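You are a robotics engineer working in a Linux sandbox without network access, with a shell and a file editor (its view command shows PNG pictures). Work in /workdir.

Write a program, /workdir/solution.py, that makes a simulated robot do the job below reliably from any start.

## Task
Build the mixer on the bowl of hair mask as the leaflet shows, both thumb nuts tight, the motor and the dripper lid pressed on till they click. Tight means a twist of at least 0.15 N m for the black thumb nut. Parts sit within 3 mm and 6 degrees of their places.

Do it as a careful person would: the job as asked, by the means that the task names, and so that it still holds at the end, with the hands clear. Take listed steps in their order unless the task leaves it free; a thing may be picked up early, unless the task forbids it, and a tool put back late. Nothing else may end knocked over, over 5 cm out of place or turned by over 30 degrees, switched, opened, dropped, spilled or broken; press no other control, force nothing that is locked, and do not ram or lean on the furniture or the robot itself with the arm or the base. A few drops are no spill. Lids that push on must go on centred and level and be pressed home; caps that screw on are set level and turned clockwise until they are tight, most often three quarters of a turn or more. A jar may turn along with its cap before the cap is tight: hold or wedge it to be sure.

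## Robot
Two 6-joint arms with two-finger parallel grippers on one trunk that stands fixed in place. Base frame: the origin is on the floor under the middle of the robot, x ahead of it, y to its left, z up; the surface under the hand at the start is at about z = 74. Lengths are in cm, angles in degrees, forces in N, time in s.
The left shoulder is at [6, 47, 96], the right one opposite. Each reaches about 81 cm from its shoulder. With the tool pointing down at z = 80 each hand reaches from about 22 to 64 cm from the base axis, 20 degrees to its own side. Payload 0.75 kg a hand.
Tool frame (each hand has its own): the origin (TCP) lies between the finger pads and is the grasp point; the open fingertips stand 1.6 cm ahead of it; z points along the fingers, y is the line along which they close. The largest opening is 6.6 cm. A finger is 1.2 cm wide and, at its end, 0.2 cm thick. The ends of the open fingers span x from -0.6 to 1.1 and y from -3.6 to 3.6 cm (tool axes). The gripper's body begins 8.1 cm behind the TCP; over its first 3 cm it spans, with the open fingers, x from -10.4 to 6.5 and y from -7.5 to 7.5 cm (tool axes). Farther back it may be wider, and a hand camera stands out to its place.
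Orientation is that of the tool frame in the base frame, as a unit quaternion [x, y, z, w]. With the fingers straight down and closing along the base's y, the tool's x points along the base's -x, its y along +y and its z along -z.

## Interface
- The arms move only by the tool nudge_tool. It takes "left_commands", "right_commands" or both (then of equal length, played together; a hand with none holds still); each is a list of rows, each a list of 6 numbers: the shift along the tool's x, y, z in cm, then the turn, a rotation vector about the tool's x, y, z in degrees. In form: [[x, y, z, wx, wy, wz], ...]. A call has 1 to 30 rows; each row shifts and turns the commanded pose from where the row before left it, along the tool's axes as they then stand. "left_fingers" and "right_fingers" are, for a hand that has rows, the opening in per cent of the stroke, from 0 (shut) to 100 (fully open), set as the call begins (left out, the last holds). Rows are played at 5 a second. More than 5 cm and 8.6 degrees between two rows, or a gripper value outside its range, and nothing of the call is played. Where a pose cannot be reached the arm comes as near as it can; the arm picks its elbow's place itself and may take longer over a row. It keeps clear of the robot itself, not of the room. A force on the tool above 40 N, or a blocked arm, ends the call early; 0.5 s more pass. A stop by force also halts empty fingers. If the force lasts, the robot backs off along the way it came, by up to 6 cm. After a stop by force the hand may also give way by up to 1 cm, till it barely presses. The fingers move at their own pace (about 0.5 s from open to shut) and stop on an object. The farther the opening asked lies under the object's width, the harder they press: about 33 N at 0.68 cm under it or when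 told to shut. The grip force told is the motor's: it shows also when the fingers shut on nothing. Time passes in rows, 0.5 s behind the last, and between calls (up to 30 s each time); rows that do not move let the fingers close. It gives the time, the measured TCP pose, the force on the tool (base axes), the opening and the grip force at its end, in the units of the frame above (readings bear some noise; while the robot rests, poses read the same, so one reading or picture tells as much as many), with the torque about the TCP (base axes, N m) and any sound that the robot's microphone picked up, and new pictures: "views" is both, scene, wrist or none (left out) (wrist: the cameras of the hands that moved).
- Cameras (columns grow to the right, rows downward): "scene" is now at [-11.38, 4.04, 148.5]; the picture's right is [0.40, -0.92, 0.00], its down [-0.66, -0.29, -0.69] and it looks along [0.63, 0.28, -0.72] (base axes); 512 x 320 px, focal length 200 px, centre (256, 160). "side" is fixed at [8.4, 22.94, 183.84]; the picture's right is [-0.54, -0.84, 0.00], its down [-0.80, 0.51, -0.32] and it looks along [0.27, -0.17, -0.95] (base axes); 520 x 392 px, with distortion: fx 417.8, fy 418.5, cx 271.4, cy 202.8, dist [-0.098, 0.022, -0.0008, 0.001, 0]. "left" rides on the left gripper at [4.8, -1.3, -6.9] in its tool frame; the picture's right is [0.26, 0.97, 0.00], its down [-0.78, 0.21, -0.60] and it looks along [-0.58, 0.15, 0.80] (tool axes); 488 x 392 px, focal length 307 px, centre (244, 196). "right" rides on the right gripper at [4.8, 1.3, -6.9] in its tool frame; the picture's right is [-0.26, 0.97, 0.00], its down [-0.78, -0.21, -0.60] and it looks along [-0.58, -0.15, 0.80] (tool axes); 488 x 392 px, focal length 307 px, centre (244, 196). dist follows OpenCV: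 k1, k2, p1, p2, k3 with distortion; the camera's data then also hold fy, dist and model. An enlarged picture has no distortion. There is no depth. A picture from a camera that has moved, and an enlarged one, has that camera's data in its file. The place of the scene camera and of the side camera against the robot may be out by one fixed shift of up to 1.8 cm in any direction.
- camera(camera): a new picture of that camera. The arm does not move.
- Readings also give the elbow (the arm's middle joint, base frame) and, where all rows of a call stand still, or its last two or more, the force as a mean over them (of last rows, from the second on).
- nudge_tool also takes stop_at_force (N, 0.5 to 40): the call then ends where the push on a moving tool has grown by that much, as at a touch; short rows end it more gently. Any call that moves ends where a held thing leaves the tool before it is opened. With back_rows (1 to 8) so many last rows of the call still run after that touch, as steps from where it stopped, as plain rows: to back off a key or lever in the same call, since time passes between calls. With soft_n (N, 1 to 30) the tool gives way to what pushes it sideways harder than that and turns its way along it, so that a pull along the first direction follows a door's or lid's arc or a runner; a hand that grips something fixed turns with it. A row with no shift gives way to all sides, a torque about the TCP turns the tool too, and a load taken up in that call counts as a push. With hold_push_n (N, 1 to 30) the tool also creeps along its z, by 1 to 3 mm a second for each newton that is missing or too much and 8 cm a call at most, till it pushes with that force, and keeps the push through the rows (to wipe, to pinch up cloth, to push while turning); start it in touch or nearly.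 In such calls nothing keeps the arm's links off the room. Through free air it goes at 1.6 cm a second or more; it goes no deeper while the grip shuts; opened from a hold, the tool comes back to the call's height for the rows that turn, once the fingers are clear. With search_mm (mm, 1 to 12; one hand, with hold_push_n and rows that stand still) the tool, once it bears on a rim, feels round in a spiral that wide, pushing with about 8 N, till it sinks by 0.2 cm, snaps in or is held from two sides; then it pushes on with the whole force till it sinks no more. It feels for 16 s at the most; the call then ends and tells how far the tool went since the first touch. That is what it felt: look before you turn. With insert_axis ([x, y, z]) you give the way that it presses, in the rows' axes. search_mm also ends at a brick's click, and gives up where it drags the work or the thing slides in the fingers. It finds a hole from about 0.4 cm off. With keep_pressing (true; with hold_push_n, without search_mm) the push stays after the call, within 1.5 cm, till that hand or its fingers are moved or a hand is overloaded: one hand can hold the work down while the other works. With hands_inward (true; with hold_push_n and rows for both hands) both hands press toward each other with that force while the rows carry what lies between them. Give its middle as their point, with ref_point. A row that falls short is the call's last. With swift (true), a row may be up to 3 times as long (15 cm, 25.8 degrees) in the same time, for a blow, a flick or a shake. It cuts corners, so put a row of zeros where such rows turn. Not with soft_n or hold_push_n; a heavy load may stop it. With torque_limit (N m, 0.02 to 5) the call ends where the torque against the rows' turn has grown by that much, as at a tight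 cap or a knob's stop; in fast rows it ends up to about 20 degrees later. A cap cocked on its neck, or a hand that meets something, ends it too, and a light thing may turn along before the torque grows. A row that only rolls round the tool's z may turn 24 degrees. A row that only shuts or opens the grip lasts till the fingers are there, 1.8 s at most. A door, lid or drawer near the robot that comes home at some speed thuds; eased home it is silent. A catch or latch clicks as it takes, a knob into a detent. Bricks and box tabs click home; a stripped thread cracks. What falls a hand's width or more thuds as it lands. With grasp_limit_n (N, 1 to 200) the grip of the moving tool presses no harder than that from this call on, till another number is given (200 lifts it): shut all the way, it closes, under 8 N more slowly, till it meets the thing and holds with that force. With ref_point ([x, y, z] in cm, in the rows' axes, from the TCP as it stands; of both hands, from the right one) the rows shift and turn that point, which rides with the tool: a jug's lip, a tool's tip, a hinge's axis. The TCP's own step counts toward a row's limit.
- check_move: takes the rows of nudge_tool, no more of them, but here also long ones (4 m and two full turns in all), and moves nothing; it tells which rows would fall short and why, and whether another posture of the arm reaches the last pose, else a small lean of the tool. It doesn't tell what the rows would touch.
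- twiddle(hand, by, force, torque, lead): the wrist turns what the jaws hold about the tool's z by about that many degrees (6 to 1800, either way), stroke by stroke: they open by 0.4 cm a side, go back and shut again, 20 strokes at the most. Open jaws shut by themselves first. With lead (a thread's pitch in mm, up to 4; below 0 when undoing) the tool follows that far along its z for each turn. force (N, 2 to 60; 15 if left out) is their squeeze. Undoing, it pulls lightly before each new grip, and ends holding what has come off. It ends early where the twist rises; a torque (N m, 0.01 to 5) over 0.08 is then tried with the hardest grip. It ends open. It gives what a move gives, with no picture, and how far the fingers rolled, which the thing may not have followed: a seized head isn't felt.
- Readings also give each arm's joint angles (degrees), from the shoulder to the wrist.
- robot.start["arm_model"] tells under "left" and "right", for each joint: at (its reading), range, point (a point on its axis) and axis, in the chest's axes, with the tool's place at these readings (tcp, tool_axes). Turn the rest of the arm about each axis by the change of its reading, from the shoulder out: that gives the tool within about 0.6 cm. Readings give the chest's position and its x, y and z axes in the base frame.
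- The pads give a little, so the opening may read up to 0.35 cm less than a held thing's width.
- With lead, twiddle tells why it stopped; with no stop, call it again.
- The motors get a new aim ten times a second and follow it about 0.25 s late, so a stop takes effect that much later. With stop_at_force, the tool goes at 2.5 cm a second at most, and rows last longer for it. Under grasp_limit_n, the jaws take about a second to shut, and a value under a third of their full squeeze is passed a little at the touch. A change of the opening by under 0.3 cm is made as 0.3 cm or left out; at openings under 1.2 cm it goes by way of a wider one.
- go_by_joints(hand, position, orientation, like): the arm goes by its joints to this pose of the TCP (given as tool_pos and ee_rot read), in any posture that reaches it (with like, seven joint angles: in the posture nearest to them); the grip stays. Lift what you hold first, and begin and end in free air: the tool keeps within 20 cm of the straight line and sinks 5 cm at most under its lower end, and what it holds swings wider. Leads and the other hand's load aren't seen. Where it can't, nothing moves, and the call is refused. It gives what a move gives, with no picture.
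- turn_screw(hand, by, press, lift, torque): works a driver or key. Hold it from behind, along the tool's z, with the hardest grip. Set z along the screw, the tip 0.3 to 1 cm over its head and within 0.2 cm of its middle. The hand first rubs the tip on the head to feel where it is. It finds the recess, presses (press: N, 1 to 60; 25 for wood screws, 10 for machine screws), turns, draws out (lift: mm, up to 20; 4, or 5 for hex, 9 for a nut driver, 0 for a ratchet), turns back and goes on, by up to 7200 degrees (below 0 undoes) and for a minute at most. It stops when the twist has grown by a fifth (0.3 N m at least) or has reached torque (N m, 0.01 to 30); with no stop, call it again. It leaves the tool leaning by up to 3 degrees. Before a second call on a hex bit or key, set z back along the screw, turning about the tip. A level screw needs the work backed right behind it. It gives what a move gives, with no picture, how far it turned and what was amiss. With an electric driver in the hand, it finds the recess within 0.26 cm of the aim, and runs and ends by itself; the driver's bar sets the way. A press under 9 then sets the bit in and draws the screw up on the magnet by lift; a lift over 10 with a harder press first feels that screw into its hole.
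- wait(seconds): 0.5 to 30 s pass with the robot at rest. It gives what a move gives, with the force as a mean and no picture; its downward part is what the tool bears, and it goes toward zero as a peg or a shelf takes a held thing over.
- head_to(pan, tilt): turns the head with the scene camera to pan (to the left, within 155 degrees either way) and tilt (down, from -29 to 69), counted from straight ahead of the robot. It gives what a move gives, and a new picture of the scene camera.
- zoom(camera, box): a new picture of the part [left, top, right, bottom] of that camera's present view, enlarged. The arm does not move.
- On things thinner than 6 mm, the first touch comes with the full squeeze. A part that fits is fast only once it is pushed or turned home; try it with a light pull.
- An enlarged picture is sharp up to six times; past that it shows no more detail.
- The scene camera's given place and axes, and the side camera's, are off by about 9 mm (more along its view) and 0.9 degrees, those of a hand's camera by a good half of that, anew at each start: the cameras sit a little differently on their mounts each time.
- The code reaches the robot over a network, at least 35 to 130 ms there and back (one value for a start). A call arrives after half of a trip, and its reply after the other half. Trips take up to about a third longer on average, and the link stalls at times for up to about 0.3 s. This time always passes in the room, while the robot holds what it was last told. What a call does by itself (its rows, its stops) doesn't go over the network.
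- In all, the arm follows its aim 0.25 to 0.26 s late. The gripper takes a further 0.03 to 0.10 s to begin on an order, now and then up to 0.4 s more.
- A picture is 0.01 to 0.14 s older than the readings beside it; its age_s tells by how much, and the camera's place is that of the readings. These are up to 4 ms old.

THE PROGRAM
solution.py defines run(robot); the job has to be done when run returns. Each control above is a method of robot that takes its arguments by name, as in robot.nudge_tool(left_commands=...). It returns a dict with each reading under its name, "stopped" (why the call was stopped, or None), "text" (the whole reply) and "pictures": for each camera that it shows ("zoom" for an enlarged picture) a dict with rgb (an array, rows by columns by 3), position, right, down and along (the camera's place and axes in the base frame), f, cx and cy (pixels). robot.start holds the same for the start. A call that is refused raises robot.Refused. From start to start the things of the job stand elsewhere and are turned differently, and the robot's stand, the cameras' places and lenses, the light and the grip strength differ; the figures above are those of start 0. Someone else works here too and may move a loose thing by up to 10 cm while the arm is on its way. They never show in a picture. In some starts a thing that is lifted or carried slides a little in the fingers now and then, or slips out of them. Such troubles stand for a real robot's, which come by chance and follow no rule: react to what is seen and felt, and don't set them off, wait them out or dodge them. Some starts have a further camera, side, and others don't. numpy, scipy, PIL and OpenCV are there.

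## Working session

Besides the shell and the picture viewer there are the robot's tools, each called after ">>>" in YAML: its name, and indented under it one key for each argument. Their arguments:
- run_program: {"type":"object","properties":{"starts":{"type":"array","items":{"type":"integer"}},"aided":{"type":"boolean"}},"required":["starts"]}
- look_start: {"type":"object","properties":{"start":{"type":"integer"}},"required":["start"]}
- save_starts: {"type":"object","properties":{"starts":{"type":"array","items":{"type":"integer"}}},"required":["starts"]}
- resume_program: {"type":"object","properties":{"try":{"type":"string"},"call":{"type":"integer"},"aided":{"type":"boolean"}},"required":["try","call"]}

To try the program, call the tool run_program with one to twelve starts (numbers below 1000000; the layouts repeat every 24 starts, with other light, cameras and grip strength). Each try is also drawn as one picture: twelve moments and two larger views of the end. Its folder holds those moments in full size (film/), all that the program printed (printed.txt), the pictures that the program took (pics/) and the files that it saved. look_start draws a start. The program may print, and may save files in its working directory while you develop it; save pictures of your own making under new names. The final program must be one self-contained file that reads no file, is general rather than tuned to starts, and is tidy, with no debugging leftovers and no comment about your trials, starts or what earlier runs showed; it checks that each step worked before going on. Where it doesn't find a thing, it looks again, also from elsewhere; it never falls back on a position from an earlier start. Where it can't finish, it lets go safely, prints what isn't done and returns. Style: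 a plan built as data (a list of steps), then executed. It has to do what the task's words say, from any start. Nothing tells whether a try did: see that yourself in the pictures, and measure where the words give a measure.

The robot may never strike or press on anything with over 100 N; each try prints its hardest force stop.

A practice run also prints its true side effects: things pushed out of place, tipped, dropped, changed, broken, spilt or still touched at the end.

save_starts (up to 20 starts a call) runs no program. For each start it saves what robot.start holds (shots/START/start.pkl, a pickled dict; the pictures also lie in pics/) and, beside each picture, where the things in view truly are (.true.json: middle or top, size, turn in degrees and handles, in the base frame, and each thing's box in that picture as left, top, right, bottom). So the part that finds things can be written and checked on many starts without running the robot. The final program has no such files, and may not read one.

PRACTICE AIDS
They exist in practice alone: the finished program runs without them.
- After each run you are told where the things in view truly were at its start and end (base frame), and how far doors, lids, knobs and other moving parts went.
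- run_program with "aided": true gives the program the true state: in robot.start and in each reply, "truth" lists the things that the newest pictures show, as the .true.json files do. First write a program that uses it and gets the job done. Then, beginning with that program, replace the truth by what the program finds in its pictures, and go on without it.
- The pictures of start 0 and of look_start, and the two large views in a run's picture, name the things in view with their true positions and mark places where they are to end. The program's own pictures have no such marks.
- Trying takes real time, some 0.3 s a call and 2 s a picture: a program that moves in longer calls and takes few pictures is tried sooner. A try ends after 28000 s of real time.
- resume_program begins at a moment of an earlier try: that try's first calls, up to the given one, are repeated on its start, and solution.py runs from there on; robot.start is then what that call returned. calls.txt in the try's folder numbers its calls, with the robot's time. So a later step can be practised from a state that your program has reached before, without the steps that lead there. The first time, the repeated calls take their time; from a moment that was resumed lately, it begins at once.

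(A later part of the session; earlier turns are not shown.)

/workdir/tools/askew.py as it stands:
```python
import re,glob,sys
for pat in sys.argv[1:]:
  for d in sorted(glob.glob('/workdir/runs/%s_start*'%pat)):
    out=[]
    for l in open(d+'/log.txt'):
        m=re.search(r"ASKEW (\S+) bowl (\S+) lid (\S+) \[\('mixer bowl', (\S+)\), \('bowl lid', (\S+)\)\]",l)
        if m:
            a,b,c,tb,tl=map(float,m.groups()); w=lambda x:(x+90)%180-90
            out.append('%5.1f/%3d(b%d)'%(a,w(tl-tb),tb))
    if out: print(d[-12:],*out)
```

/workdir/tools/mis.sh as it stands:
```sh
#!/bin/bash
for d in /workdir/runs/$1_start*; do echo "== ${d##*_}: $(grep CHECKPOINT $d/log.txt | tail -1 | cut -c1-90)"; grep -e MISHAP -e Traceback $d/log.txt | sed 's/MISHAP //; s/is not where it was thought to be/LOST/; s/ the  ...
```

>>> run_program:
  starts: [124,130,132,133,134,137,138,139,144,145,146,160]
  aided: true

```text
start 124: the program ran to its end; ended at 1954 s after 1002 calls; force stops 0; side effects: none; picture: runs/063_start124/film.png
truly, at the start (base frame, cm): mixer bowl middle [49.3, 14.9, 78.4], turned 76.0 degrees; wire beater middle [48.6, 54.0, 80.0], turned 137.0 degrees; grey bush middle [31.6, 56.0, 75.0], turned 80.0 degrees; orange gear middle [36.3, -7.0, 75.6], turned -120.0 degrees; wire beater middle [39.2, 46.9, 80.0], turned -99.0 degrees; grey bush middle [42.2, 54.2, 75.5], turned 108.0 degrees; orange gear middle [39.9, -16.2, 75.6], turned -39.0 degrees; bowl lid middle [54.0, 38.5, 77.5], turned -90.0 degrees; blue gear middle [42.9, -25.6, 76.1], turned 81.0 degrees; gear cover middle [48.9, -8.3, 77.2], turned -86.0 degrees; oil dripper middle [60.9, -31.8, 75.9], turned -177.0 degrees; red drip pin middle [61.9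, -19.0, 78.7], turned -86.0 degrees; black thumb nut middle [65.6, -25.3, 75.8], turned 44.0 degrees; black thumb nut middle [56.3, -10.8, 75.8], turned -2.0 degrees; cordless motor middle [50.5, -23.4, 77.0], turned -2.0 degrees; dripper lid middle [61.4, -11.5, 75.5], turned -86.0 degrees
truly, at the end (base frame, cm): mixer bowl middle [49.3, 15.0, 78.4], turned 76.0 degrees; wire beater middle [48.8, 12.8, 80.5], turned 85.0 degrees; grey bush middle [48.8, 12.8, 83.5], turned 41.0 degrees; orange gear middle [49.8, 17.0, 85.0], turned -109.0 degrees; wire beater middle [49.8, 17.1, 80.5], turned -141.0 degrees; grey bush middle [49.8, 17.0, 83.5], turned 77.0 degrees; orange gear middle [48.8, 12.8, 85.0], turned -93.0 degrees; bowl lid middle [49.2, 14.8, 84.7], turned 77.0 degrees; blue gear middle [45.9, 16.8, 85.5], turned -7.0 degrees; gear cover middle [47.5, 15.3, 85.8], turned 77.0 degrees; oil dripper middle [54.6, 13.6, 85.2], turned 149.0 degrees; red drip pin middle [54.5, 13.6, 87.4], turned -97.0 degrees; black thumb nut middle [47.6, 9.6, 87.6], turned -121.0 degrees; black thumb nut middle [50.1, 20.3, 87.6], turned -174.0 degrees; cordless motor middle [45.8, 16.9, 91.5], turned -169.0 degrees; dripper lid middle [54.6, 13.6, 88.6], turned -52.0 degrees
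drip pin: the fingers did not get the drip pin
The mixer is built.

start 130: the program ran to its end; ended at 2150 s after 1096 calls; force stops 0; side effects: none; picture: runs/063_start130/film.png
truly, at the start (base frame, cm): mixer bowl middle [49.0, 19.0, 78.4], turned -17.0 degrees; wire beater middle [35.9, 49.8, 80.0], turned -143.0 degrees; grey bush middle [36.0, 59.0, 75.5], turned -33.0 degrees; orange gear middle [36.0, 0.5, 75.6], turned 160.0 degrees; wire beater middle [52.1, 57.7, 80.0], turned -16.0 degrees; grey bush middle [42.9, 61.9, 74.8], turned 11.0 degrees; orange gear middle [34.1, -13.1, 75.6], turned 57.0 degrees; bowl lid middle [51.6, 40.7, 77.5], turned 75.0 degrees; blue gear middle [39.5, -23.7, 76.1], turned 140.0 degrees; gear cover middle [47.4, -5.6, 77.2], turned -90.0 degrees; oil dripper middle [63.0, -3.0, 77.9], turned -91.0 degrees; red drip pin middle [59.8, -17.1, 78.7], turned -90.0 degrees; black thumb nut middle [57.2, -13.4, 75.8], turned 124.0 degrees; black thumb nut middle [65.6, -23.6, 75.0], turned -27.0 degrees; cordless motor middle [51.1, -22.8, 77.0], turned 108.0 degrees; dripper lid middle [50.4, -16.0, 75.5], turned -76.0 degrees
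truly, at the end (base frame, cm): mixer bowl middle [49.4, 19.5, 78.4], turned -15.0 degrees; wire beater middle [51.6, 18.9, 80.5], turned 177.0 degrees; grey bush middle [47.4, 20.1, 83.5], turned -52.0 degrees; orange gear middle [51.6, 18.9, 85.0], turned -109.0 degrees; wire beater middle [47.3, 20.1, 80.5], turned -54.0 degrees; grey bush middle [51.6, 19.0, 83.5], turned -16.0 degrees; orange gear middle [47.4, 20.2, 85.0], turned 107.0 degrees; bowl lid middle [49.6, 19.5, 84.7], turned -17.0 degrees; blue gear middle [51.8, 22.8, 85.5], turned 175.0 degrees; gear cover middle [50.1, 21.2, 85.8], turned -16.0 degrees; oil dripper middle [48.0, 14.2, 85.2], turned -32.0 degrees; red drip pin middle [48.0, 14.2, 87.4], turned 19.0 degrees; black thumb nut middle [54.9, 18.3, 87.6], turned 59.0 degrees; black thumb nut middle [44.4, 21.5, 87.6], turned -115.0 degrees; cordless motor middle [51.8, 22.8, 91.5], turned -109.0 degrees; dripper lid middle [48.0, 14.2, 88.6], turned -61.0 degrees
bush 1: the bush is not where it was thought to be
dripper: the dripper does not go on
The mixer is built.

start 132: the program ran to its end; ended at 1939 s after 1027 calls; force stops 0; side effects: none; picture: runs/063_start132/film.png
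truly, at the start (base frame, cm): mixer bowl middle [52.4, 17.6, 78.4], turned 1.0 degrees; wire beater middle [40.3, 47.2, 80.0], turned -169.0 degrees; grey bush middle [38.2, 57.5, 75.0], turned 177.0 degrees; orange gear middle [53.2, -31.2, 75.4], turned 65.0 degrees; wire beater middle [40.2, 30.0, 80.0], turned 26.0 degrees; grey bush middle [51.8, 35.0, 75.5], turned 132.0 degrees; orange gear middle [35.0, -7.9, 75.6], turned -68.0 degrees; bowl lid middle [55.7, 50.1, 77.5], turned -51.0 degrees; blue gear middle [37.7, -27.7, 76.1], turned -120.0 degrees; gear cover middle [51.6, -1.8, 77.0], turned -48.0 degrees; oil dripper middle [69.4, -15.3, 75.7], turned 69.0 degrees; red drip pin middle [59.9, -23.0, 78.7], turned -92.0 degrees; black thumb nut middle [63.2, -7.6, 75.8], turned -58.0 degrees; black thumb nut middle [69.6, -29.0, 75.0], turned 103.0 degrees; cordless motor middle [37.5, -20.8, 77.0], turned 110.0 degrees; dripper lid middle [50.9, -23.5, 75.5], turned -125.0 degrees
truly, at the end (base frame, cm): mixer bowl middle [50.1, 19.6, 78.4], turned -2.0 degrees; wire beater middle [47.8, 19.7, 80.5], turned 142.0 degrees; grey bush middle [47.8, 19.7, 83.5], turned 143.0 degrees; orange gear middle [47.8, 19.7, 85.0], turned -9.0 degrees; wire beater middle [52.3, 19.6, 80.5], turned 7.0 degrees; grey bush middle [52.2, 19.7, 83.5], turned 71.0 degrees; orange gear middle [52.2, 19.6, 85.0], turned -40.0 degrees; bowl lid middle [50.0, 19.7, 84.7], turned -1.0 degrees; blue gear middle [51.3, 23.4, 85.5], turned -169.0 degrees; gear cover middle [50.1, 21.5, 85.8], turned -1.0 degrees; oil dripper middle [49.9, 14.1, 85.2], turned -154.0 degrees; red drip pin middle [49.9, 14.1, 87.4], turned -91.0 degrees; black thumb nut middle [55.5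, 20.0, 87.6], turned -136.0 degrees; black thumb nut middle [44.5, 20.2, 87.6], turned 102.0 degrees; cordless motor middle [51.3, 23.5, 91.5], turned -65.0 degrees; dripper lid middle [49.9, 14.1, 88.6], turned -50.0 degrees
drip pin: the fingers did not get the drip pin
The mixer is built.

start 133: the program ran to its end; ended at 2001 s after 1025 calls; force stops 0; side effects: none; picture: runs/063_start133/film.png
truly, at the start (base frame, cm): mixer bowl middle [48.6, 20.8, 78.4], turned -28.0 degrees; wire beater middle [45.0, 35.6, 80.0], turned 89.0 degrees; grey bush middle [28.4, 59.0, 75.5], turned -106.0 degrees; orange gear middle [31.3, -2.2, 75.6], turned -42.0 degrees; wire beater middle [30.7, 39.2, 80.0], turned 11.0 degrees; grey bush middle [28.3, 45.4, 75.5], turned -158.0 degrees; orange gear middle [31.5, -11.2, 75.6], turned -133.0 degrees; bowl lid middle [47.9, 53.3, 77.5], turned 172.0 degrees; blue gear middle [49.6, -26.2, 75.8], turned 60.0 degrees; gear cover middle [45.0, -1.2, 77.2], turned -79.0 degrees; oil dripper middle [53.2, -27.8, 75.7], turned -11.0 degrees; red drip pin middle [55.5, -17.5, 78.7], turned -90.0 degrees; black thumb nut middle [58.0, 6.3, 75.0], turned 101.0 degrees; black thumb nut middle [34.8, -25.8, 75.0], turned -130.0 degrees; cordless motor middle [40.9, -17.7, 77.0], turned -121.0 degrees; dripper lid middle [56.6, -6.1, 75.5], turned 48.0 degrees
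truly, at the end (base frame, cm): mixer bowl middle [49.0, 20.9, 78.4], turned -31.0 degrees; wire beater middle [50.9, 19.8, 80.5], turned 67.0 degrees; grey bush middle [50.9, 19.8, 83.5], turned -68.0 degrees; orange gear middle [47.1, 22.0, 85.0], turned -2.0 degrees; wire beater middle [47.1, 22.0, 80.5], turned 1.0 degrees; grey bush middle [47.1, 22.0, 83.5], turned -176.0 degrees; orange gear middle [50.9, 19.8, 85.0], turned -68.0 degrees; bowl lid middle [49.0, 20.9, 84.7], turned 149.0 degrees; blue gear middle [46.0, 18.3, 85.5], turned 168.0 degrees; gear cover middle [48.1, 19.4, 85.8], turned 148.0 degrees; oil dripper middle [51.9, 25.5, 85.2], turned 121.0 degrees; red drip pin middle [51.9, 25.5, 87.4], turned 14.0 degrees; black thumb nut middle [53.4, 17.7, 87.6], turned -82.0 degrees; black thumb nut middle [44.1, 23.4, 87.6], turned 5.0 degrees; cordless motor middle [46.0, 18.3, 91.5], turned -125.0 degrees; dripper lid middle [51.9, 25.5, 88.6], turned 173.0 degrees
thumb nut 1: the thumb nut is not where it was thought to be
The mixer is built.

start 134: the program ran to its end; ended at 1984 s after 1060 calls; force stops 0; side effects: none; picture: runs/063_start134/film.png
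truly, at the start (base frame, cm): mixer bowl middle [42.9, 15.8, 78.4], turned -176.0 degrees; wire beater middle [44.6, 42.2, 80.0], turned -157.0 degrees; grey bush middle [40.1, 48.3, 75.5], turned -179.0 degrees; orange gear middle [35.7, -22.6, 75.6], turned 59.0 degrees; wire beater middle [29.9, 42.3, 80.0], turned -96.0 degrees; grey bush middle [38.0, 61.3, 75.5], turned -149.0 degrees; orange gear middle [33.0, -10.0, 75.6], turned -90.0 degrees; bowl lid middle [51.5, 55.8, 77.5], turned -78.0 degrees; blue gear middle [28.3, -16.7, 75.9], turned 164.0 degrees; gear cover middle [44.6, -6.5, 77.2], turned -2.0 degrees; oil dripper middle [57.2, 6.5, 75.8], turned -144.0 degrees; red drip pin middle [55.5, -17.5, 78.7], turned -90.0 degrees; black thumb nut middle [45.5, -30.1, 75.0], turned -69.0 degrees; black thumb nut middle [48.2, -20.8, 75.8], turned 10.0 degrees; cordless motor middle [54.0, -24.7, 77.0], turned -156.0 degrees; dripper lid middle [59.6, -7.5, 75.5], turned 116.0 degrees
truly, at the end (base frame, cm): mixer bowl middle [42.8, 15.7, 78.4], turned -177.0 degrees; wire beater middle [45.0, 15.8, 80.5], turned 178.0 degrees; grey bush middle [40.6, 15.5, 83.5], turned -177.0 degrees; orange gear middle [44.9, 15.8, 85.0], turned 110.0 degrees; wire beater middle [40.6, 15.5, 80.5], turned 178.0 degrees; grey bush middle [44.9, 15.8, 83.5], turned 147.0 degrees; orange gear middle [40.6, 15.6, 85.0], turned -60.0 degrees; bowl lid middle [42.7, 15.6, 84.7], turned -177.0 degrees; blue gear middle [41.7, 11.9, 85.5], turned -13.0 degrees; gear cover middle [42.7, 14.0, 85.8], turned -177.0 degrees; oil dripper middle [42.4, 21.1, 85.2], turned 57.0 degrees; red drip pin middle [42.4, 21.1, 87.4], turned -168.0 degrees; black thumb nut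 middle [48.2, 15.6, 87.6], turned -98.0 degrees; black thumb nut middle [37.2, 14.9, 87.6], turned 174.0 degrees; cordless motor middle [41.6, 11.9, 91.5], turned -122.0 degrees; dripper lid middle [42.4, 21.1, 88.6], turned 68.0 degrees
orange gear 2: the orange gear is not where it was thought to be
The mixer is built.

start 137: the program ran to its end; ended at 2102 s after 1044 calls; force stops 0; side effects: none; picture: runs/063_start137/film.png
truly, at the start (base frame, cm): mixer bowl middle [39.9, 20.2, 78.4], turned -129.0 degrees; wire beater middle [43.1, 61.9, 80.0], turned 40.0 degrees; grey bush middle [28.5, 58.0, 75.0], turned 86.0 degrees; orange gear middle [51.4, -7.6, 75.6], turned -16.0 degrees; wire beater middle [36.9, 53.5, 80.0], turned -21.0 degrees; grey bush middle [30.9, 49.2, 75.5], turned -66.0 degrees; orange gear middle [28.6, -8.6, 75.6], turned -33.0 degrees; bowl lid middle [51.6, 44.3, 77.5], turned 102.0 degrees; blue gear middle [59.5, -8.1, 75.8], turned -115.0 degrees; gear cover middle [41.8, -5.1, 77.2], turned -88.0 degrees; oil dripper middle [57.1, 1.8, 77.9], turned 40.0 degrees; red drip pin middle [54.4, -16.3, 78.7], turned -88.0 degrees; black thumb nut middle [60.8, -25.2, 75.0], turned -89.0 degrees; black thumb nut middle [47.3, -28.7, 75.0], turned -11.0 degrees; cordless motor middle [30.9, -0.2, 77.0], turned -145.0 degrees; dripper lid middle [33.1, -24.0, 75.5], turned -141.0 degrees
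truly, at the end (base frame, cm): mixer bowl middle [39.9, 20.3, 78.4], turned -130.0 degrees; wire beater middle [38.6, 18.7, 80.5], turned -33.0 degrees; grey bush middle [41.4, 22.1, 83.5], turned -167.0 degrees; orange gear middle [38.6, 18.7, 85.0], turned 56.0 degrees; wire beater middle [41.4, 22.1, 80.5], turned -72.0 degrees; grey bush middle [38.6, 18.7, 83.5], turned -94.0 degrees; orange gear middle [41.5, 22.1, 85.0], turned 41.0 degrees; bowl lid middle [40.1, 20.5, 84.7], turned -130.0 degrees; blue gear middle [42.1, 17.2, 85.5], turned -41.0 degrees; gear cover middle [41.4, 19.4, 85.8], turned -130.0 degrees; oil dripper middle [35.9, 24.0, 85.2], turned -6.0 degrees; red drip pin middle [35.9, 24.1, 87.4], turned -112.0 degrees; black thumb nut middle [43.9, 24.4, 87.6], turned 127.0 degrees; black thumb nut middle [36.8, 16.0, 87.6], turned 45.0 degrees; cordless motor middle [42.2, 17.2, 91.5], turned -146.0 degrees; dripper lid middle [35.9, 24.0, 88.6], turned -80.0 degrees
motor: the motor is not where it was thought to be
The mixer is built.

start 138: the program ran to its end; ended at 2121 s after 1045 calls; force stops 0; side effects: none; picture: runs/063_start138/film.png
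truly, at the start (base frame, cm): mixer bowl middle [50.0, 20.2, 78.4], turned 59.0 degrees; wire beater middle [36.9, 51.6, 80.0], turned -50.0 degrees; grey bush middle [28.5, 52.9, 74.9], turned -131.0 degrees; orange gear middle [30.2, 0.9, 75.6], turned -65.0 degrees; wire beater middle [38.8, 39.6, 80.0], turned -84.0 degrees; grey bush middle [27.3, 58.5, 75.0], turned -91.0 degrees; orange gear middle [30.0, -9.9, 75.6], turned -107.0 degrees; bowl lid middle [52.8, 55.9, 77.5], turned 66.0 degrees; blue gear middle [35.5, -16.7, 76.1], turned -117.0 degrees; gear cover middle [44.9, -3.1, 77.2], turned 3.0 degrees; oil dripper middle [57.7, 0.8, 77.9], turned 21.0 degrees; red drip pin middle [55.5, -17.5, 78.7], turned -90.0 degrees; black thumb nut middle [58.8, -10.5, 75.8], turned 179.0 degrees; black thumb nut middle [25.0, -22.0, 75.0], turned -108.0 degrees; cordless motor middle [57.5, -26.3, 76.8], turned -27.0 degrees; dripper lid middle [49.0, -13.5, 75.5], turned -136.0 degrees
truly, at the end (base frame, cm): mixer bowl middle [50.1, 20.2, 78.4], turned 58.0 degrees; wire beater middle [49.0, 18.3, 80.5], turned -87.0 degrees; grey bush middle [51.3, 22.0, 83.5], turned -14.0 degrees; orange gear middle [51.4, 22.0, 85.0], turned -42.0 degrees; wire beater middle [51.3, 22.0, 80.5], turned -102.0 degrees; grey bush middle [49.0, 18.2, 83.5], turned 95.0 degrees; orange gear middle [49.0, 18.3, 85.0], turned -42.0 degrees; bowl lid middle [50.2, 20.1, 84.7], turned 59.0 degrees; blue gear middle [47.7, 23.0, 85.5], turned 9.0 degrees; gear cover middle [48.8, 21.0, 85.8], turned 58.0 degrees; oil dripper middle [55.0, 17.2, 85.2], turned -161.0 degrees; red drip pin middle [55.0, 17.2, 87.4], turned -172.0 degrees; black thumb nut middle [52.8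, 25.0, 87.6], turned 73.0 degrees; black thumb nut middle [47.0, 15.6, 87.6], turned -174.0 degrees; cordless motor middle [47.7, 23.1, 91.5], turned -130.0 degrees; dripper lid middle [55.0, 17.2, 88.6], turned -82.0 degrees
The mixer is built.

start 139: the program ran to its end; ended at 2892 s after 1390 calls; force stops 0; side effects: none; picture: runs/063_start139/film.png
truly, at the start (base frame, cm): mixer bowl middle [46.4, 17.8, 78.4], turned 130.0 degrees; wire beater middle [37.3, 38.1, 80.0], turned 114.0 degrees; grey bush middle [34.4, 52.6, 75.5], turned 12.0 degrees; orange gear middle [36.8, -2.1, 75.6], turned 127.0 degrees; wire beater middle [55.5, 35.7, 80.0], turned -100.0 degrees; grey bush middle [42.8, 62.9, 75.0], turned 19.0 degrees; orange gear middle [66.1, -17.7, 75.3], turned 111.0 degrees; bowl lid middle [57.7, 49.5, 77.5], turned 85.0 degrees; blue gear middle [35.4, -22.4, 76.1], turned -15.0 degrees; gear cover middle [49.0, -6.1, 77.2], turned 166.0 degrees; oil dripper middle [59.2, -24.0, 77.9], turned -83.0 degrees; red drip pin middle [60.5, -17.5, 78.7], turned -90.0 degrees; black thumb nut middle [40.4, -30.3, 75.0], turned -66.0 degrees; black thumb nut middle [36.6, -14.5, 75.8], turned 3.0 degrees; cordless motor middle [55.1, -17.5, 77.0], turned 83.0 degrees; dripper lid middle [70.1, -25.0, 74.7], turned -4.0 degrees
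truly, at the end (base frame, cm): mixer bowl middle [46.7, 17.7, 78.4], turned 128.0 degrees; wire beater middle [45.4, 19.5, 80.5], turned 91.0 degrees; grey bush middle [48.1, 16.1, 83.5], turned 55.0 degrees; orange gear middle [45.5, 19.6, 85.0], turned -101.0 degrees; wire beater middle [48.1, 16.0, 80.5], turned -133.0 degrees; grey bush middle [45.5, 19.6, 83.5], turned -17.0 degrees; orange gear middle [48.1, 16.1, 85.0], turned 129.0 degrees; bowl lid middle [46.9, 17.9, 84.7], turned -53.0 degrees; blue gear middle [50.6, 19.1, 85.5], turned -31.0 degrees; gear cover middle [48.2, 18.8, 85.8], turned -54.0 degrees; oil dripper middle [42.5, 14.6, 85.2], turned -140.0 degrees; red drip pin middle [42.4, 14.5, 87.4], turned -86.0 degrees; black thumb nut middle [43.9, 22.5, 87.6], turned -79.0 degrees; black thumb nut middle [50.5, 13.7, 87.6], turned 94.0 degrees; cordless motor middle [50.6, 19.1, 91.5], turned 9.0 degrees; dripper lid middle [42.5, 14.6, 88.6], turned 24.0 degrees
orange gear 1: the lid is not where it was thought to be
orange gear 1: the lid is not where it was thought to be
orange gear 1: the lid is not where it was thought to be
orange gear 1: the lid is not where it was thought to be
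orange gear 1: the lid is not where it was thought to be
cover: the cover does not go on
cover: the cover does not go on
cover: the cover does not go on
The mixer is built.

start 144: the program ran to its end; ended at 2003 s after 1106 calls; force stops 0; side effects: none; picture: runs/063_start144/film.png
truly, at the start (base frame, cm): mixer bowl middle [46.6, 19.0, 78.4], turned -99.0 degrees; wire beater middle [34.2, 56.9, 80.0], turned -25.0 degrees; grey bush middle [27.8, 43.2, 74.9], turned -39.0 degrees; orange gear middle [33.9, -25.6, 75.4], turned 122.0 degrees; wire beater middle [35.0, 37.4, 80.0], turned -135.0 degrees; grey bush middle [41.6, 59.8, 75.5], turned -95.0 degrees; orange gear middle [57.9, -23.8, 75.6], turned 105.0 degrees; bowl lid middle [50.5, 39.7, 77.5], turned 78.0 degrees; blue gear middle [37.4, -6.7, 76.1], turned 91.0 degrees; gear cover middle [45.4, -6.2, 77.2], turned -92.0 degrees; oil dripper middle [57.8, 2.2, 77.1], turned 139.0 degrees; red drip pin middle [57.3, -18.1, 78.7], turned -92.0 degrees; black thumb nut middle [55.7, -14.8, 75.8], turned -109.0 degrees; black thumb nut middle [37.0, -1.3, 75.8], turned -4.0 degrees; cordless motor middle [47.2, -23.2, 77.0], turned 74.0 degrees; dripper lid middle [60.6, -12.1, 75.5], turned -97.0 degrees
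truly, at the end (base frame, cm): mixer bowl middle [46.8, 18.9, 78.4], turned -100.0 degrees; wire beater middle [46.5, 16.7, 80.5], turned -92.0 degrees; orange gear middle [47.3, 21.0, 85.0], turned 59.0 degrees; wire beater middle [47.2, 21.0, 80.5], turned -155.0 degrees; grey bush middle [47.2, 21.0, 83.5], turned -170.0 degrees; orange gear middle [46.5, 16.7, 85.0], turned 23.0 degrees; bowl lid middle [47.0, 18.9, 84.7], turned -99.0 degrees; blue gear middle [50.4, 17.1, 85.5], turned 98.0 degrees; gear cover middle [48.6, 18.6, 85.8], turned -100.0 degrees; oil dripper middle [41.5, 19.7, 85.2], turned 129.0 degrees; red drip pin middle [41.5, 19.7, 87.4], turned -94.0 degrees; black thumb nut middle [48.2, 24.2, 87.6], turned 158.0 degrees; black thumb nut middle [46.4, 13.4, 87.6], turned 146.0 degrees; cordless motor middle [50.4, 17.1, 91.5], turned 97.0 degrees; dripper lid middle [41.5, 19.7, 88.6], turned 2.0 degrees; parts board middle [44.6, 50.5, 75.4], turned -91.0 degrees
orange gear 1: the fingers did not get the orange gear
orange gear 1: the fingers did not get the orange gear
orange gear 1: the fingers did not get the orange gear
orange gear 1: the fingers did not get the orange gear
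orange gear 1: the fingers did not get the orange gear
orange gear 1: the fingers did not get the orange gear
The mixer is built.

start 145: the program ran to its end; ended at 1916 s after 907 calls; force stops 0; side effects: none; picture: runs/063_start145/film.png
truly, at the start (base frame, cm): mixer bowl middle [38.7, 21.0, 78.4], turned -114.0 degrees; wire beater middle [30.0, 72.0, 79.2], turned -123.0 degrees; grey bush middle [36.1, 56.3, 75.5], turned -72.0 degrees; orange gear middle [31.1, 3.2, 75.6], turned 30.0 degrees; wire beater middle [38.8, 62.5, 80.0], turned 5.0 degrees; grey bush middle [33.6, 61.8, 75.5], turned -146.0 degrees; orange gear middle [30.8, -13.1, 75.6], turned 146.0 degrees; bowl lid middle [53.0, 58.0, 77.5], turned -75.0 degrees; blue gear middle [33.4, -21.6, 75.9], turned -110.0 degrees; gear cover middle [42.1, -2.2, 77.2], turned -95.0 degrees; oil dripper middle [55.8, 3.6, 77.9], turned 78.0 degrees; red drip pin middle [54.9, -15.3, 78.7], turned -95.0 degrees; black thumb nut middle [52.4, -10.4, 75.8], turned 88.0 degrees; black thumb nut middle [33.6, -2.8, 75.8], turned -91.0 degrees; cordless motor middle [49.0, -17.4, 77.0], turned 48.0 degrees; dripper lid middle [58.0, -8.0, 75.5], turned -99.0 degrees
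truly, at the end (base frame, cm): mixer bowl middle [38.7, 21.0, 78.4], turned -116.0 degrees; wire beater middle [37.8, 19.1, 80.5], turned 160.0 degrees; grey bush middle [37.9, 19.1, 83.5], turned -153.0 degrees; orange gear middle [37.9, 19.1, 85.0], turned 11.0 degrees; wire beater middle [39.7, 23.1, 80.5], turned -55.0 degrees; grey bush middle [39.8, 23.1, 83.5], turned 127.0 degrees; orange gear middle [39.8, 23.1, 85.0], turned -4.0 degrees; bowl lid middle [38.8, 21.1, 84.7], turned -116.0 degrees; blue gear middle [41.7, 18.4, 85.5], turned 107.0 degrees; gear cover middle [40.4, 20.4, 85.8], turned -116.0 degrees; oil dripper middle [34.0, 23.5, 85.2], turned 41.0 degrees; red drip pin middle [34.0, 23.5, 87.4], turned -14.0 degrees; black thumb nut middle [41.6, 25.9, 87.6], turned 97.0 degrees; black thumb nut middle [36.8, 16.0, 87.6], turned 60.0 degrees; cordless motor middle [41.7, 18.5, 91.5], turned -136.0 degrees; dripper lid middle [34.0, 23.5, 88.6], turned 20.0 degrees
drip pin: the fingers did not get the drip pin
The mixer is built.

start 146: the program ran to its end; ended at 2104 s after 1070 calls; force stops 0; side effects: none; picture: runs/063_start146/film.png
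truly, at the start (base frame, cm): mixer bowl middle [42.6, 12.9, 78.4], turned -102.0 degrees; wire beater middle [35.7, 56.0, 80.0], turned -148.0 degrees; grey bush middle [45.3, 55.4, 75.5], turned 71.0 degrees; orange gear middle [46.7, -20.3, 75.6], turned -141.0 degrees; wire beater middle [31.7, 32.9, 80.0], turned 174.0 degrees; grey bush middle [55.8, 47.2, 75.5], turned -53.0 degrees; orange gear middle [37.5, -11.4, 75.6], turned -7.0 degrees; bowl lid middle [47.2, 34.5, 77.5], turned 2.0 degrees; blue gear middle [39.4, -5.7, 76.1], turned 30.0 degrees; gear cover middle [48.0, -5.5, 77.2], turned -93.0 degrees; oil dripper middle [58.2, -26.7, 77.9], turned -79.0 degrees; red drip pin middle [56.7, -21.5, 78.7], turned -92.0 degrees; black thumb nut middle [42.9, -30.9, 75.0], turned 135.0 degrees; black thumb nut middle [32.3, -24.7, 75.8], turned -4.0 degrees; cordless motor middle [50.0, -28.1, 77.0], turned 142.0 degrees; dripper lid middle [39.4, -21.5, 75.5], turned 140.0 degrees
truly, at the end (base frame, cm): mixer bowl middle [42.8, 13.1, 78.4], turned -101.0 degrees; wire beater middle [42.4, 11.0, 80.5], turned 154.0 degrees; grey bush middle [43.3, 15.4, 83.5], turned 6.0 degrees; orange gear middle [43.4, 15.4, 85.0], turned -30.0 degrees; wire beater middle [43.3, 15.3, 80.5], turned 171.0 degrees; grey bush middle [42.4, 11.1, 83.5], turned -102.0 degrees; orange gear middle [42.4, 11.1, 85.0], turned 19.0 degrees; bowl lid middle [42.9, 13.2, 84.7], turned -102.0 degrees; blue gear middle [46.3, 11.2, 85.5], turned 48.0 degrees; gear cover middle [44.6, 12.8, 85.8], turned -102.0 degrees; oil dripper middle [37.6, 14.4, 85.2], turned -152.0 degrees; red drip pin middle [37.6, 14.4, 87.4], turned 43.0 degrees; black thumb nut middle [44.5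, 18.5, 87.6], turned -24.0 degrees; black thumb nut middle [42.2, 7.7, 87.6], turned 51.0 degrees; cordless motor middle [46.3, 11.2, 91.5], turned -143.0 degrees; dripper lid middle [37.6, 14.4, 88.6], turned -49.0 degrees
cover: the cover does not go on
The mixer is built.

start 160: the program ran to its end; ended at 1914 s after 983 calls; force stops 0; side effects: none; picture: runs/063_start160/film.png
truly, at the start (base frame, cm): mixer bowl middle [43.4, 21.4, 78.4], turned -119.0 degrees; wire beater middle [42.5, 66.6, 80.0], turned 162.0 degrees; grey bush middle [31.5, 66.3, 75.5], turned -167.0 degrees; orange gear middle [46.3, 4.2, 75.6], turned -105.0 degrees; wire beater middle [32.6, 47.6, 80.0], turned -29.0 degrees; grey bush middle [31.6, 55.2, 75.5], turned -151.0 degrees; orange gear middle [36.9, -17.7, 75.6], turned 18.0 degrees; bowl lid middle [49.4, 47.2, 77.5], turned 146.0 degrees; blue gear middle [30.4, -19.5, 76.1], turned -70.0 degrees; gear cover middle [38.5, -6.0, 77.2], turned -7.0 degrees; oil dripper middle [59.9, 7.9, 77.1], turned -101.0 degrees; red drip pin middle [55.5, -12.5, 78.7], turned -90.0 degrees; black thumb nut middle [64.5, -7.1, 75.0], turned 137.0 degrees; black thumb nut middle [50.3, -12.5, 75.8], turned -136.0 degrees; cordless motor middle [49.2, -18.0, 77.0], turned 171.0 degrees; dripper lid middle [53.7, -2.1, 75.5], turned -135.0 degrees
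truly, at the end (base frame, cm): mixer bowl middle [43.4, 21.4, 78.4], turned -121.0 degrees; wire beater middle [42.3, 19.4, 80.5], turned 94.0 degrees; grey bush middle [44.4, 23.3, 83.5], turned 96.0 degrees; orange gear middle [42.3, 19.5, 85.0], turned -110.0 degrees; wire beater middle [44.5, 23.3, 80.5], turned -68.0 degrees; grey bush middle [42.3, 19.5, 83.5], turned -156.0 degrees; orange gear middle [44.5, 23.3, 85.0], turned 110.0 degrees; bowl lid middle [43.4, 21.4, 84.7], turned -120.0 degrees; blue gear middle [46.0, 18.5, 85.5], turned -125.0 degrees; gear cover middle [44.8, 20.6, 85.8], turned -120.0 degrees; oil dripper middle [38.6, 24.2, 85.2], turned -101.0 degrees; red drip pin middle [38.6, 24.2, 87.4], turned -104.0 degrees; black thumb nut middle [46.5, 26.0, 87.6], turned 68.0 degrees; black thumb nut middle [41.0, 16.5, 87.6], turned -155.0 degrees; cordless motor middle [46.0, 18.5, 91.5], turned 107.0 degrees; dripper lid middle [38.6, 24.2, 88.6], turned 131.0 degrees
The mixer is built.
```

```bash
cd /workdir; tools/mis.sh 063; python3 tools/askew.py 063; grep -n "STEP orange gear 1" runs/063_start144/log.txt | head -3; awk '/STEP orange gear 1/{f=1} /CHECKPOINT orange gear 1/{f=0} f' runs/063_start144/log.txt | grep "IDENT\|PICK\|fingers\|MISHAP\|FETCH\|HOOK\|!\|moved" | cut -c1-150 | head -50
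```

```text
== start124:  999 CHECKPOINT lid still square call 999 real 4810 cpu 523 robot 1941.8
944 drip pin: fingers did not get drip pin;1002 The mixer is built.
== start130: 1094 CHECKPOINT lid still square call 1094 real 5983 cpu 658 robot 2139.5
178 bush 1: bush LOST;957 dripper: dripper does not go on;1096 The mixer is built.
== start132: 1025 CHECKPOINT lid still square call 1025 real 4579 cpu 472 robot 1928.8
972 drip pin: fingers did not get drip pin;1027 The mixer is built.
== start133: 1024 CHECKPOINT lid still square call 1024 real 4963 cpu 597 robot 1995.9
451 thumb nut 1: thumb nut LOST;1025 The mixer is built.
== start134: 1059 CHECKPOINT lid still square call 1059 real 5052 cpu 505 robot 1978.2
297 orange gear 2: orange gear LOST;1060 The mixer is built.
== start137: 1041 CHECKPOINT lid still square call 1041 real 4964 cpu 562 robot 2088.9
780 motor: motor LOST;1044 The mixer is built.
== start138: 1044 CHECKPOINT lid still square call 1044 real 5156 cpu 649 robot 2117.2
1045 The mixer is built.
== start139: 1388 CHECKPOINT lid still square call 1388 real 7499 cpu 1008 robot 2882.2
276 orange gear 1: lid LOST x5;645 cover: cover does not go on x3;1390 The mixer is built.
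== start144: 1104 CHECKPOINT lid still square call 1104 real 4869 cpu 500 robot 1992.9
312 orange gear 1: fingers did not get orange gear x6;1106 The mixer is built.
== start145:  904 CHECKPOINT lid still square call 904 real 5000 cpu 645 robot 1903.1
852 drip pin: fingers did not get drip pin;907 The mixer is built.
== start146: 1068 CHECKPOINT lid still square call 1068 real 6031 cpu 536 robot 2093.5
506 cover: cover does not go on;1070 The mixer is built.
== start160:  981 CHECKPOINT lid still square call 981 real 4791 cpu 510 robot 1902.9
983 The mixer is built.
063_start124 -11.0/-11(b76) -11.0/-10(b76)  -0.1/  1(b76)   0.0/  1(b76)
063_start130 -11.0/ -7(b-15) -11.0/-12(b-15)  -0.9/ -1(b-15)  -1.1/ -2(b-15)
063_start132 -11.0/-12(b0) -11.0/-10(b-2)   0.1/  1(b-2)   0.0/  1(b-2)
063_start133 -11.0/ -6(b-31) -11.0/-12(b-31)   1.2/  0(b-31)   0.9/  0(b-31)
063_start134 -11.0/ -8(b-177) -11.0/-11(b-177)  -0.4/  0(b-177)   0.3/  0(b-177)
063_start137 -11.0/-10(b-130) -11.0/-10(b-131)  -0.4/  1(b-131)  -0.4/  0(b-130)
063_start138 -11.0/-11(b59) -11.0/-10(b58)  -0.2/  1(b58)  -0.7/  1(b58)
063_start139 -11.0/-12(b129) -11.0/-10(b128)  -0.1/  1(b128)  -2.1/ -1(b128)
063_start144 -11.0/-10(b-100) -11.0/-11(b-100)   0.2/  0(b-100)   0.3/  1(b-100)
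063_start145 -11.0/ -6(b-116) -11.0/-11(b-116)  -0.3/  0(b-116)  -0.6/  0(b-116)
063_start146 -11.0/-12(b-101) -11.0/-10(b-101)   0.0/  1(b-101)  -2.1/ -1(b-101)
063_start160 -11.0/-11(b-120) -11.0/-10(b-121)   0.1/  1(b-121)   0.4/  1(b-121)
866: 277 STEP orange gear 1
915: 314 STEP orange gear 1
929: 328 STEP orange gear 1
 285 IDENT orange gear [ 58.35 -24.14  75.69] tilt 0 true [ 0.45 -0.34  0.09] 0
 285 PICK right orange gear pitch -45 w 1.8 at [ 58.35 -24.14  75.69]
 294   moved cordless motor [47.2, -23.2, 77.0] 74.0 -> [47.9, -21.9, 77.0] 64.0
 294   fingers right 0 -> 1.63 32.8
 295   moved cordless motor [47.9, -21.9, 77.0] 64.0 -> [48.0, -21.6, 77.0] 64.0
 310   fingers left 0 -> 4.11 33.3
 311   fingers left 5.7 -> 5.74 0.1
 312 MISHAP orange gear 1: the fingers did not get the orange gear
 313   fingers right 0 -> 1.63 33.4
 324   fingers left 0 -> 4.11 32.9
 325   fingers left 5.7 -> 5.7 0.1
 326 MISHAP orange gear 1: the fingers did not get the orange gear
 327   fingers right 0 -> 1.63 32.8
 337   fingers left 0 -> 4.11 33.1
 338   fingers left 5.7 -> 5.7 0.1
 339 MISHAP orange gear 1: the fingers did not get the orange gear
 340   fingers right 0 -> 1.63 33.2
 347   fingers right 2.8 -> 2.81 0.0
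 370 IDENT orange gear [ 34.33 -25.49  75.44] tilt 17 true [0.43 0.11 0.04] 17
 370 PICK right orange gear pitch -45 w 1.8 at [ 34.33 -25.49  75.44]
 376   fingers right 0 -> 1.63 33.3
 391   fingers left 0 -> 4.11 32.9
 392   fingers left 5.7 -> 5.7 0.0
 393 MISHAP orange gear 1: the fingers did not get the orange gear
 394   fingers right 0 -> 1.63 33.1
 410   fingers left 0 -> 4.11 33.1
 411   fingers left 5.7 -> 5.7 0.1
 412 MISHAP orange gear 1: the fingers did not get the orange gear
 413   fingers right 0 -> 1.63 33.3
 428   fingers left 0 -> 4.11 32.9
 429   fingers left 5.7 -> 5.7 0.0
 430 MISHAP orange gear 1: the fingers did not get the orange gear
 432   fingers right 0 -> 1.63 33.0
 438   fingers right 2.8 -> 2.85 0.0
 460 IDENT orange gear [36.21  8.34 74.8 ] tilt 0 true [ 0.81 -0.06  0.  ] 0
 460 PICK left orange gear pitch 0 w 1.8 at [36.21  8.34 74.8 ]
 466   fingers left 0 -> 1.63 33.1
 485   fingers left 2.8 -> 2.85 0.1
```

```bash
cd /workdir; for f in runs/05[3-8]_*/log.txt runs/063_*/log.txt; do grep -B12 "MISHAP.*did not get" $f | grep "fingers.*->\|did not get\|PICK\|PASS" | awk -v f=${f:5:12} '/PICK|PASS/{p=$0} /fingers (left|right) 0 ->/{g=$6} /fingers (left|right) [1-9]/{o=$4} /MISHAP/{print f,$1,$NF,"gap",g,"open",o}'; done | sort -k3,3 -s | awk '{printf "%s; ", $0} END{print ""}'; echo; cat runs/05[3-8]_*/log.txt runs/063_*/log.txt | grep "fingers.* 0 -> [45]\.[0-9]" | awk '{printf "%.1f\n",$6}' | sort | uniq -c | tr '\n' ' '; grep -n "^ORANGE\|^BLUE\|^PIN\b\|^PIN =" -A5 src/c_parts.py; grep -n "def gear" -A12 src/c_parts.py
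```

```text
054_start101 268 beater gap 0.0 open 1.6; 054_start101 286 beater gap 0.0 open 1.6; 054_start101 315 beater gap 0.0 open 1.6; 054_start99/ 286 beater gap 0.0 open 1.6; 054_start103 293 gear gap 4.1 open 5.7; 054_start103 348 gear gap 4.1 open 5.7; 058_start120 344 gear gap 4.09 open 5.7; 058_start120 358 gear gap 4.09 open 5.7; 058_start120 375 gear gap 4.09 open 5.7; 058_start127 305 gear gap 4.1 open 5.7; 058_start127 320 gear gap 4.11 open 5.7; 063_start144 312 gear gap 4.11 open 5.7; 063_start144 326 gear gap 4.11 open 5.7; 063_start144 339 gear gap 4.11 open 5.7; 063_start144 393 gear gap 4.11 open 5.7; 063_start144 412 gear gap 4.11 open 5.7; 063_start144 430 gear gap 4.11 open 5.7; 058_start136 901 nut gap 0.0 open 3.2; 058_start136 1013 nut gap 0.0 open 3.2; 053_start49/ 1043 pin gap 0.0 open 2.5; 053_start53/ 1070 pin gap 0.0 open 2.5; 053_start84/ 990 pin gap 0.0 open 2.5; 054_start97/ 896 pin gap 0.0 open 2.5; 063_start124 944 pin gap 0.0 open 2.5; 063_start132 972 pin gap 0.0 open 2.5; 063_start145 852 pin gap 0.0 open 2.5; 

     21 4.1       1 4.2     108 4.3       2 4.8       1 4.9      32 5.0     116 5.1       1 5.2 69:ORANGE = Kind("orange gear", Shape(
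70-    *toothed(28, 2.02, 2.33, 0.7, "orange"),
71-    Lathe([(0.323, 0.7, 0), (0.9, 0.7, 1), (0.9, 1.6, 2), (0.323, 1.6, 2)], "orange", outline=2)),
72-    bands=((0.9, 0.7, 1.6), (2.33, 0, 0.7)), period=360 / 28, rests=(0, 24, 148, 180))
73:BLUE = Kind("blue gear", Shape(
74-    *toothed(20, 1.42, 1.73, 0.7, "blue"),
75-    Lathe([(0.423, 0.7, 0), (0.8, 0.7, 0.5), (0.8, 2.6, 1), (0.423, 2.6, 1)], "blue")),
76-    bands=((0.8, 0.7, 2.6), (1.73, 0, 0.7)), period=360 / 20, rests=(0, 26, 112, 180))
77-COVER = Kind("cover", Shape(
78-    Hollow(prism(HOUSING, 0, 3.26, "green"), prism(CHAMBER, -5, 2.9, None)),
--
103:PIN = Kind("drip pin", Shape(
104-    Lathe([(0, 0, 0), (0.08, 0, 0.5), (0.25, 0.55, 0), (0.25, 5.52, 0), (0, 5.52, 0)], "steel"),
105-    Lathe([(0, 5.52, 0), (0.75, 5.52, 1), (0.75, 7.04, 0.7), (0.6, 7.2, 0.7), (0, 7.2, 0)], "red")),
106-    bands=((0.75, 5.52, 7.05), (0.25, 1.2, 5.5)), stands=False, rests=(0, 86), lift=6.5, slender=True)
107-PLANK = box((-13.5, 13.5), (-15.5, 15.5), (0, 0.8), "wood")
108-PEG_BOARD = Kind("board with pegs", Shape(
```

```bash
cd /workdir; awk '$1>=255 && $1<=460' runs/063_start139/log.txt | grep "IDENT\|PICK\|MISHAP\|FETCH\|HOOK\|!\|moved\|FOLLOW\|FIT\|STEP\|lid score\|SEARCH\|PUT" | cut -c1-160 | head -64
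```

```text
 255   m l lid score 0.42 seen 303 step [-0.01 -0.03 -0.02 -0.11 -0.05  0.05] chi 0 true [-0.02  0.04 -0.02] tilt 0.2/0
 255   m l lid score 0.42 seen 303 step [-0.01 -0.03 -0.02 -0.13 -0.06  0.05] chi 0 true [-0.03  0.03 -0.02] tilt 0.3/0
 255   m l lid score 0.42 seen 303 step [-0.01 -0.03 -0.02 -0.13 -0.07  0.05] chi 0 true [-0.03  0.03 -0.03] tilt 0.3/0
 255   m l lid score 0.42 seen 303 step [-0.01 -0.03 -0.02 -0.13 -0.06  0.05] chi 0 true [-0.03  0.03 -0.03] tilt 0.3/0
 261 IDENT orange gear [36.73 -2.18 75.61] tilt 0 true [-0.07 -0.08  0.01] 0
 261 PICK left orange gear pitch 0 w 1.8 at [36.73 -2.18 75.61]
 269   moved cordless motor [55.1, -17.5, 77.0] 83.0 -> [55.1, -17.5, 77.0] 154.0
 270   moved cordless motor [55.1, -17.5, 77.0] 154.0 -> [53.4, -17.0, 77.0] 164.0
 273 FIT left orange gear 1 pitch 0
 276   m FAIL l lid score 0.18 seen 147 step [-0.    0.06  0.01 -0.12  0.06 -0.12] chi 1 true [-0.04  0.01 -0.01] tilt 0.2/0
 276   m FAIL l lid score 0.18 seen 147 step [ 0.    0.06  0.   -0.22  0.07 -0.17] chi 0 true [-0.04  0.01 -0.01] tilt 0.2/0
 276   m FAIL l lid score 0.18 seen 146 step [ 0.    0.06  0.   -0.23  0.07 -0.18] chi 0 true [-0.04  0.01 -0.01] tilt 0.2/0
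 276   m FAIL l lid score 0.20 seen 141 step [-0.09  0.05 -0.1  -0.92 -1.48 -0.15] chi 2 true [-0.04  0.01 -0.01] tilt 0.2/0
 276 MISHAP orange gear 1: the lid is not where it was thought to be
 292   m h lid score 0.65 seen 403 step [ 0.25  0.04 -0.12 -0.09 -0.12 -0.23] chi 0 true [ 0.13 -0.01 -0.01] tilt 0.3/0
 292 FOLLOW BOWL False [46.49 17.61 78.36] -51
 292 STEP orange gear 1
 293 FIT left orange gear 1 pitch 0
 298   m FAIL l lid score 0.18 seen 147 step [-0.    0.05  0.01 -0.07  0.07 -0.29] chi 1 true [-0.04  0.01 -0.01] tilt 0.2/0
 298   m FAIL l lid score 0.19 seen 147 step [-0.    0.06  0.01 -0.11  0.11 -0.32] chi 0 true [-0.04  0.01 -0.01] tilt 0.2/0
 298   m FAIL l lid score 0.21 seen 142 step [-0.08  0.03 -0.1  -0.61 -1.38 -0.07] chi 4 true [-0.04  0.01 -0.01] tilt 0.2/0
 298   m FAIL l lid score 0.21 seen 142 step [-0.08  0.03 -0.11 -0.8  -1.51 -0.1 ] chi 1 true [-0.04  0.01 -0.01] tilt 0.2/0
 298 MISHAP orange gear 1: the lid is not where it was thought to be
 314   m h lid score 0.65 seen 403 step [ 0.26  0.04 -0.12 -0.09 -0.12 -0.23] chi 0 true [ 0.13 -0.   -0.01] tilt 0.3/0
 314 FOLLOW BOWL False [46.49 17.61 78.36] -51
 314 STEP orange gear 1
 315 FIT left orange gear 1 pitch 0
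 318   m FAIL l lid score 0.20 seen 147 step [-0.01  0.06  0.03 -0.2  -0.02 -0.37] chi 1 true [-0.04  0.01 -0.01] tilt 0.2/0
 318   m FAIL l lid score 0.20 seen 146 step [-0.03  0.06  0.01 -0.36 -0.25 -0.36] chi 1 true [-0.04  0.01 -0.01] tilt 0.2/0
 318   m FAIL l lid score 0.19 seen 146 step [-0.11  0.04 -0.03 -0.52 -1.28 -0.09] chi 3 true [-0.04  0.01 -0.01] tilt 0.2/0
 318   m FAIL l lid score 0.20 seen 145 step [-0.11  0.04 -0.07 -0.77 -1.54 -0.14] chi 1 true [-0.04  0.01 -0.01] tilt 0.2/0
 318 MISHAP orange gear 1: the lid is not where it was thought to be
 320 PUT AWAY left
 320 PUT DOWN left
 340   m h lid score 0.64 seen 403 step [ 0.27  0.04 -0.14 -0.08 -0.13 -0.23] chi 0 true [ 0.13  0.   -0.01] tilt 0.3/0
 340 FOLLOW BOWL False [46.49 17.61 78.36] -51
 340 STEP orange gear 1
 342   m l lid score 0.41 seen 295 step [-0.06  0.01  0.01 -0.11 -0.02 -0.03] chi 0 true [-0.09  0.01 -0.01] tilt 0.3/0
 342   m l lid score 0.41 seen 295 step [-0.06  0.01  0.01 -0.12 -0.02 -0.03] chi 0 true [-0.09  0.01 -0.01] tilt 0.3/0
 342   m l lid score 0.41 seen 295 step [-0.06  0.01  0.01 -0.12 -0.02 -0.03] chi 0 true [-0.09  0.02 -0.01] tilt 0.3/0
 342   m l lid score 0.41 seen 295 step [-0.06  0.01  0.01 -0.12 -0.02 -0.03] chi 0 true [-0.09  0.02 -0.01] tilt 0.4/0
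 348 IDENT orange gear [ 65.92 -17.85  75.4 ] tilt 15 true [-0.18 -0.15  0.1 ] 15
 348 FETCH NEARER orange gear
 351   moved oil dripper [59.2, -24.0, 77.9] -83.0 -> [58.8, -24.0, 77.9] -82.0
 357 PUT DOWN right
 363 SEARCH orange gear
 371 IDENT orange gear [38.63  7.03 74.84] tilt 0 true [-0.07  0.03  0.04] 0
 371 PICK left orange gear pitch 0 w 1.8 at [38.63  7.03 74.84]
 380 FIT left orange gear 1 pitch 0
 383   m FAIL l lid score 0.21 seen 136 step [ 0.03  0.03 -0.02 -0.07 -0.16 -0.06] chi 1 true [-0.08  0.02 -0.02] tilt 0.4/0
 383   m FAIL l lid score 0.22 seen 136 step [ 0.04  0.05 -0.04 -0.35 -0.25 -0.37] chi 1 true [-0.08  0.02 -0.02] tilt 0.4/0
 383   m FAIL l lid score 0.22 seen 136 step [ 0.04  0.06 -0.03 -0.42 -0.25 -0.48] chi 0 true [-0.08  0.02 -0.02] tilt 0.4/0
 383   m FAIL l lid score 0.22 seen 136 step [ 0.04  0.06 -0.04 -0.45 -0.29 -0.49] chi 0 true [-0.08  0.02 -0.02] tilt 0.4/0
 383 MISHAP orange gear 1: the lid is not where it was thought to be
 399   m h lid score 0.64 seen 403 step [ 0.29  0.02 -0.12  0.03 -0.11 -0.2 ] chi 0 true [ 0.13  0.03 -0.02] tilt 0.4/0
 399 FOLLOW BOWL False [46.47 17.62 78.36] -51
 399 STEP orange gear 1
 400 FIT left orange gear 1 pitch 0
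 403   m FAIL l lid score 0.21 seen 126 step [0.01 0.02 0.01 0.1  0.01 0.04] chi 0 true [-0.08  0.02 -0.02] tilt 0.4/0
 403   m FAIL l lid score 0.21 seen 126 step [ 0.    0.02  0.01  0.11 -0.08  0.06] chi 0 true [-0.08  0.02 -0.02] tilt 0.4/0
 403   m FAIL l lid score 0.21 seen 126 step [-0.06 -0.   -0.16 -0.66 -1.88 -0.04] chi 8 true [-0.08  0.02 -0.02] tilt 0.4/0
 403   m FAIL l lid score 0.22 seen 120 step [-0.07 -0.   -0.18 -0.83 -2.06 -0.14] chi 3 true [-0.08  0.02 -0.02] tilt 0.4/0
 403 MISHAP orange gear 1: the lid is not where it was thought to be
 419   m h lid score 0.64 seen 403 step [ 0.3   0.03 -0.12  0.05 -0.11 -0.19] chi 0 true [ 0.13  0.03 -0.02] tilt 0.4/0
```

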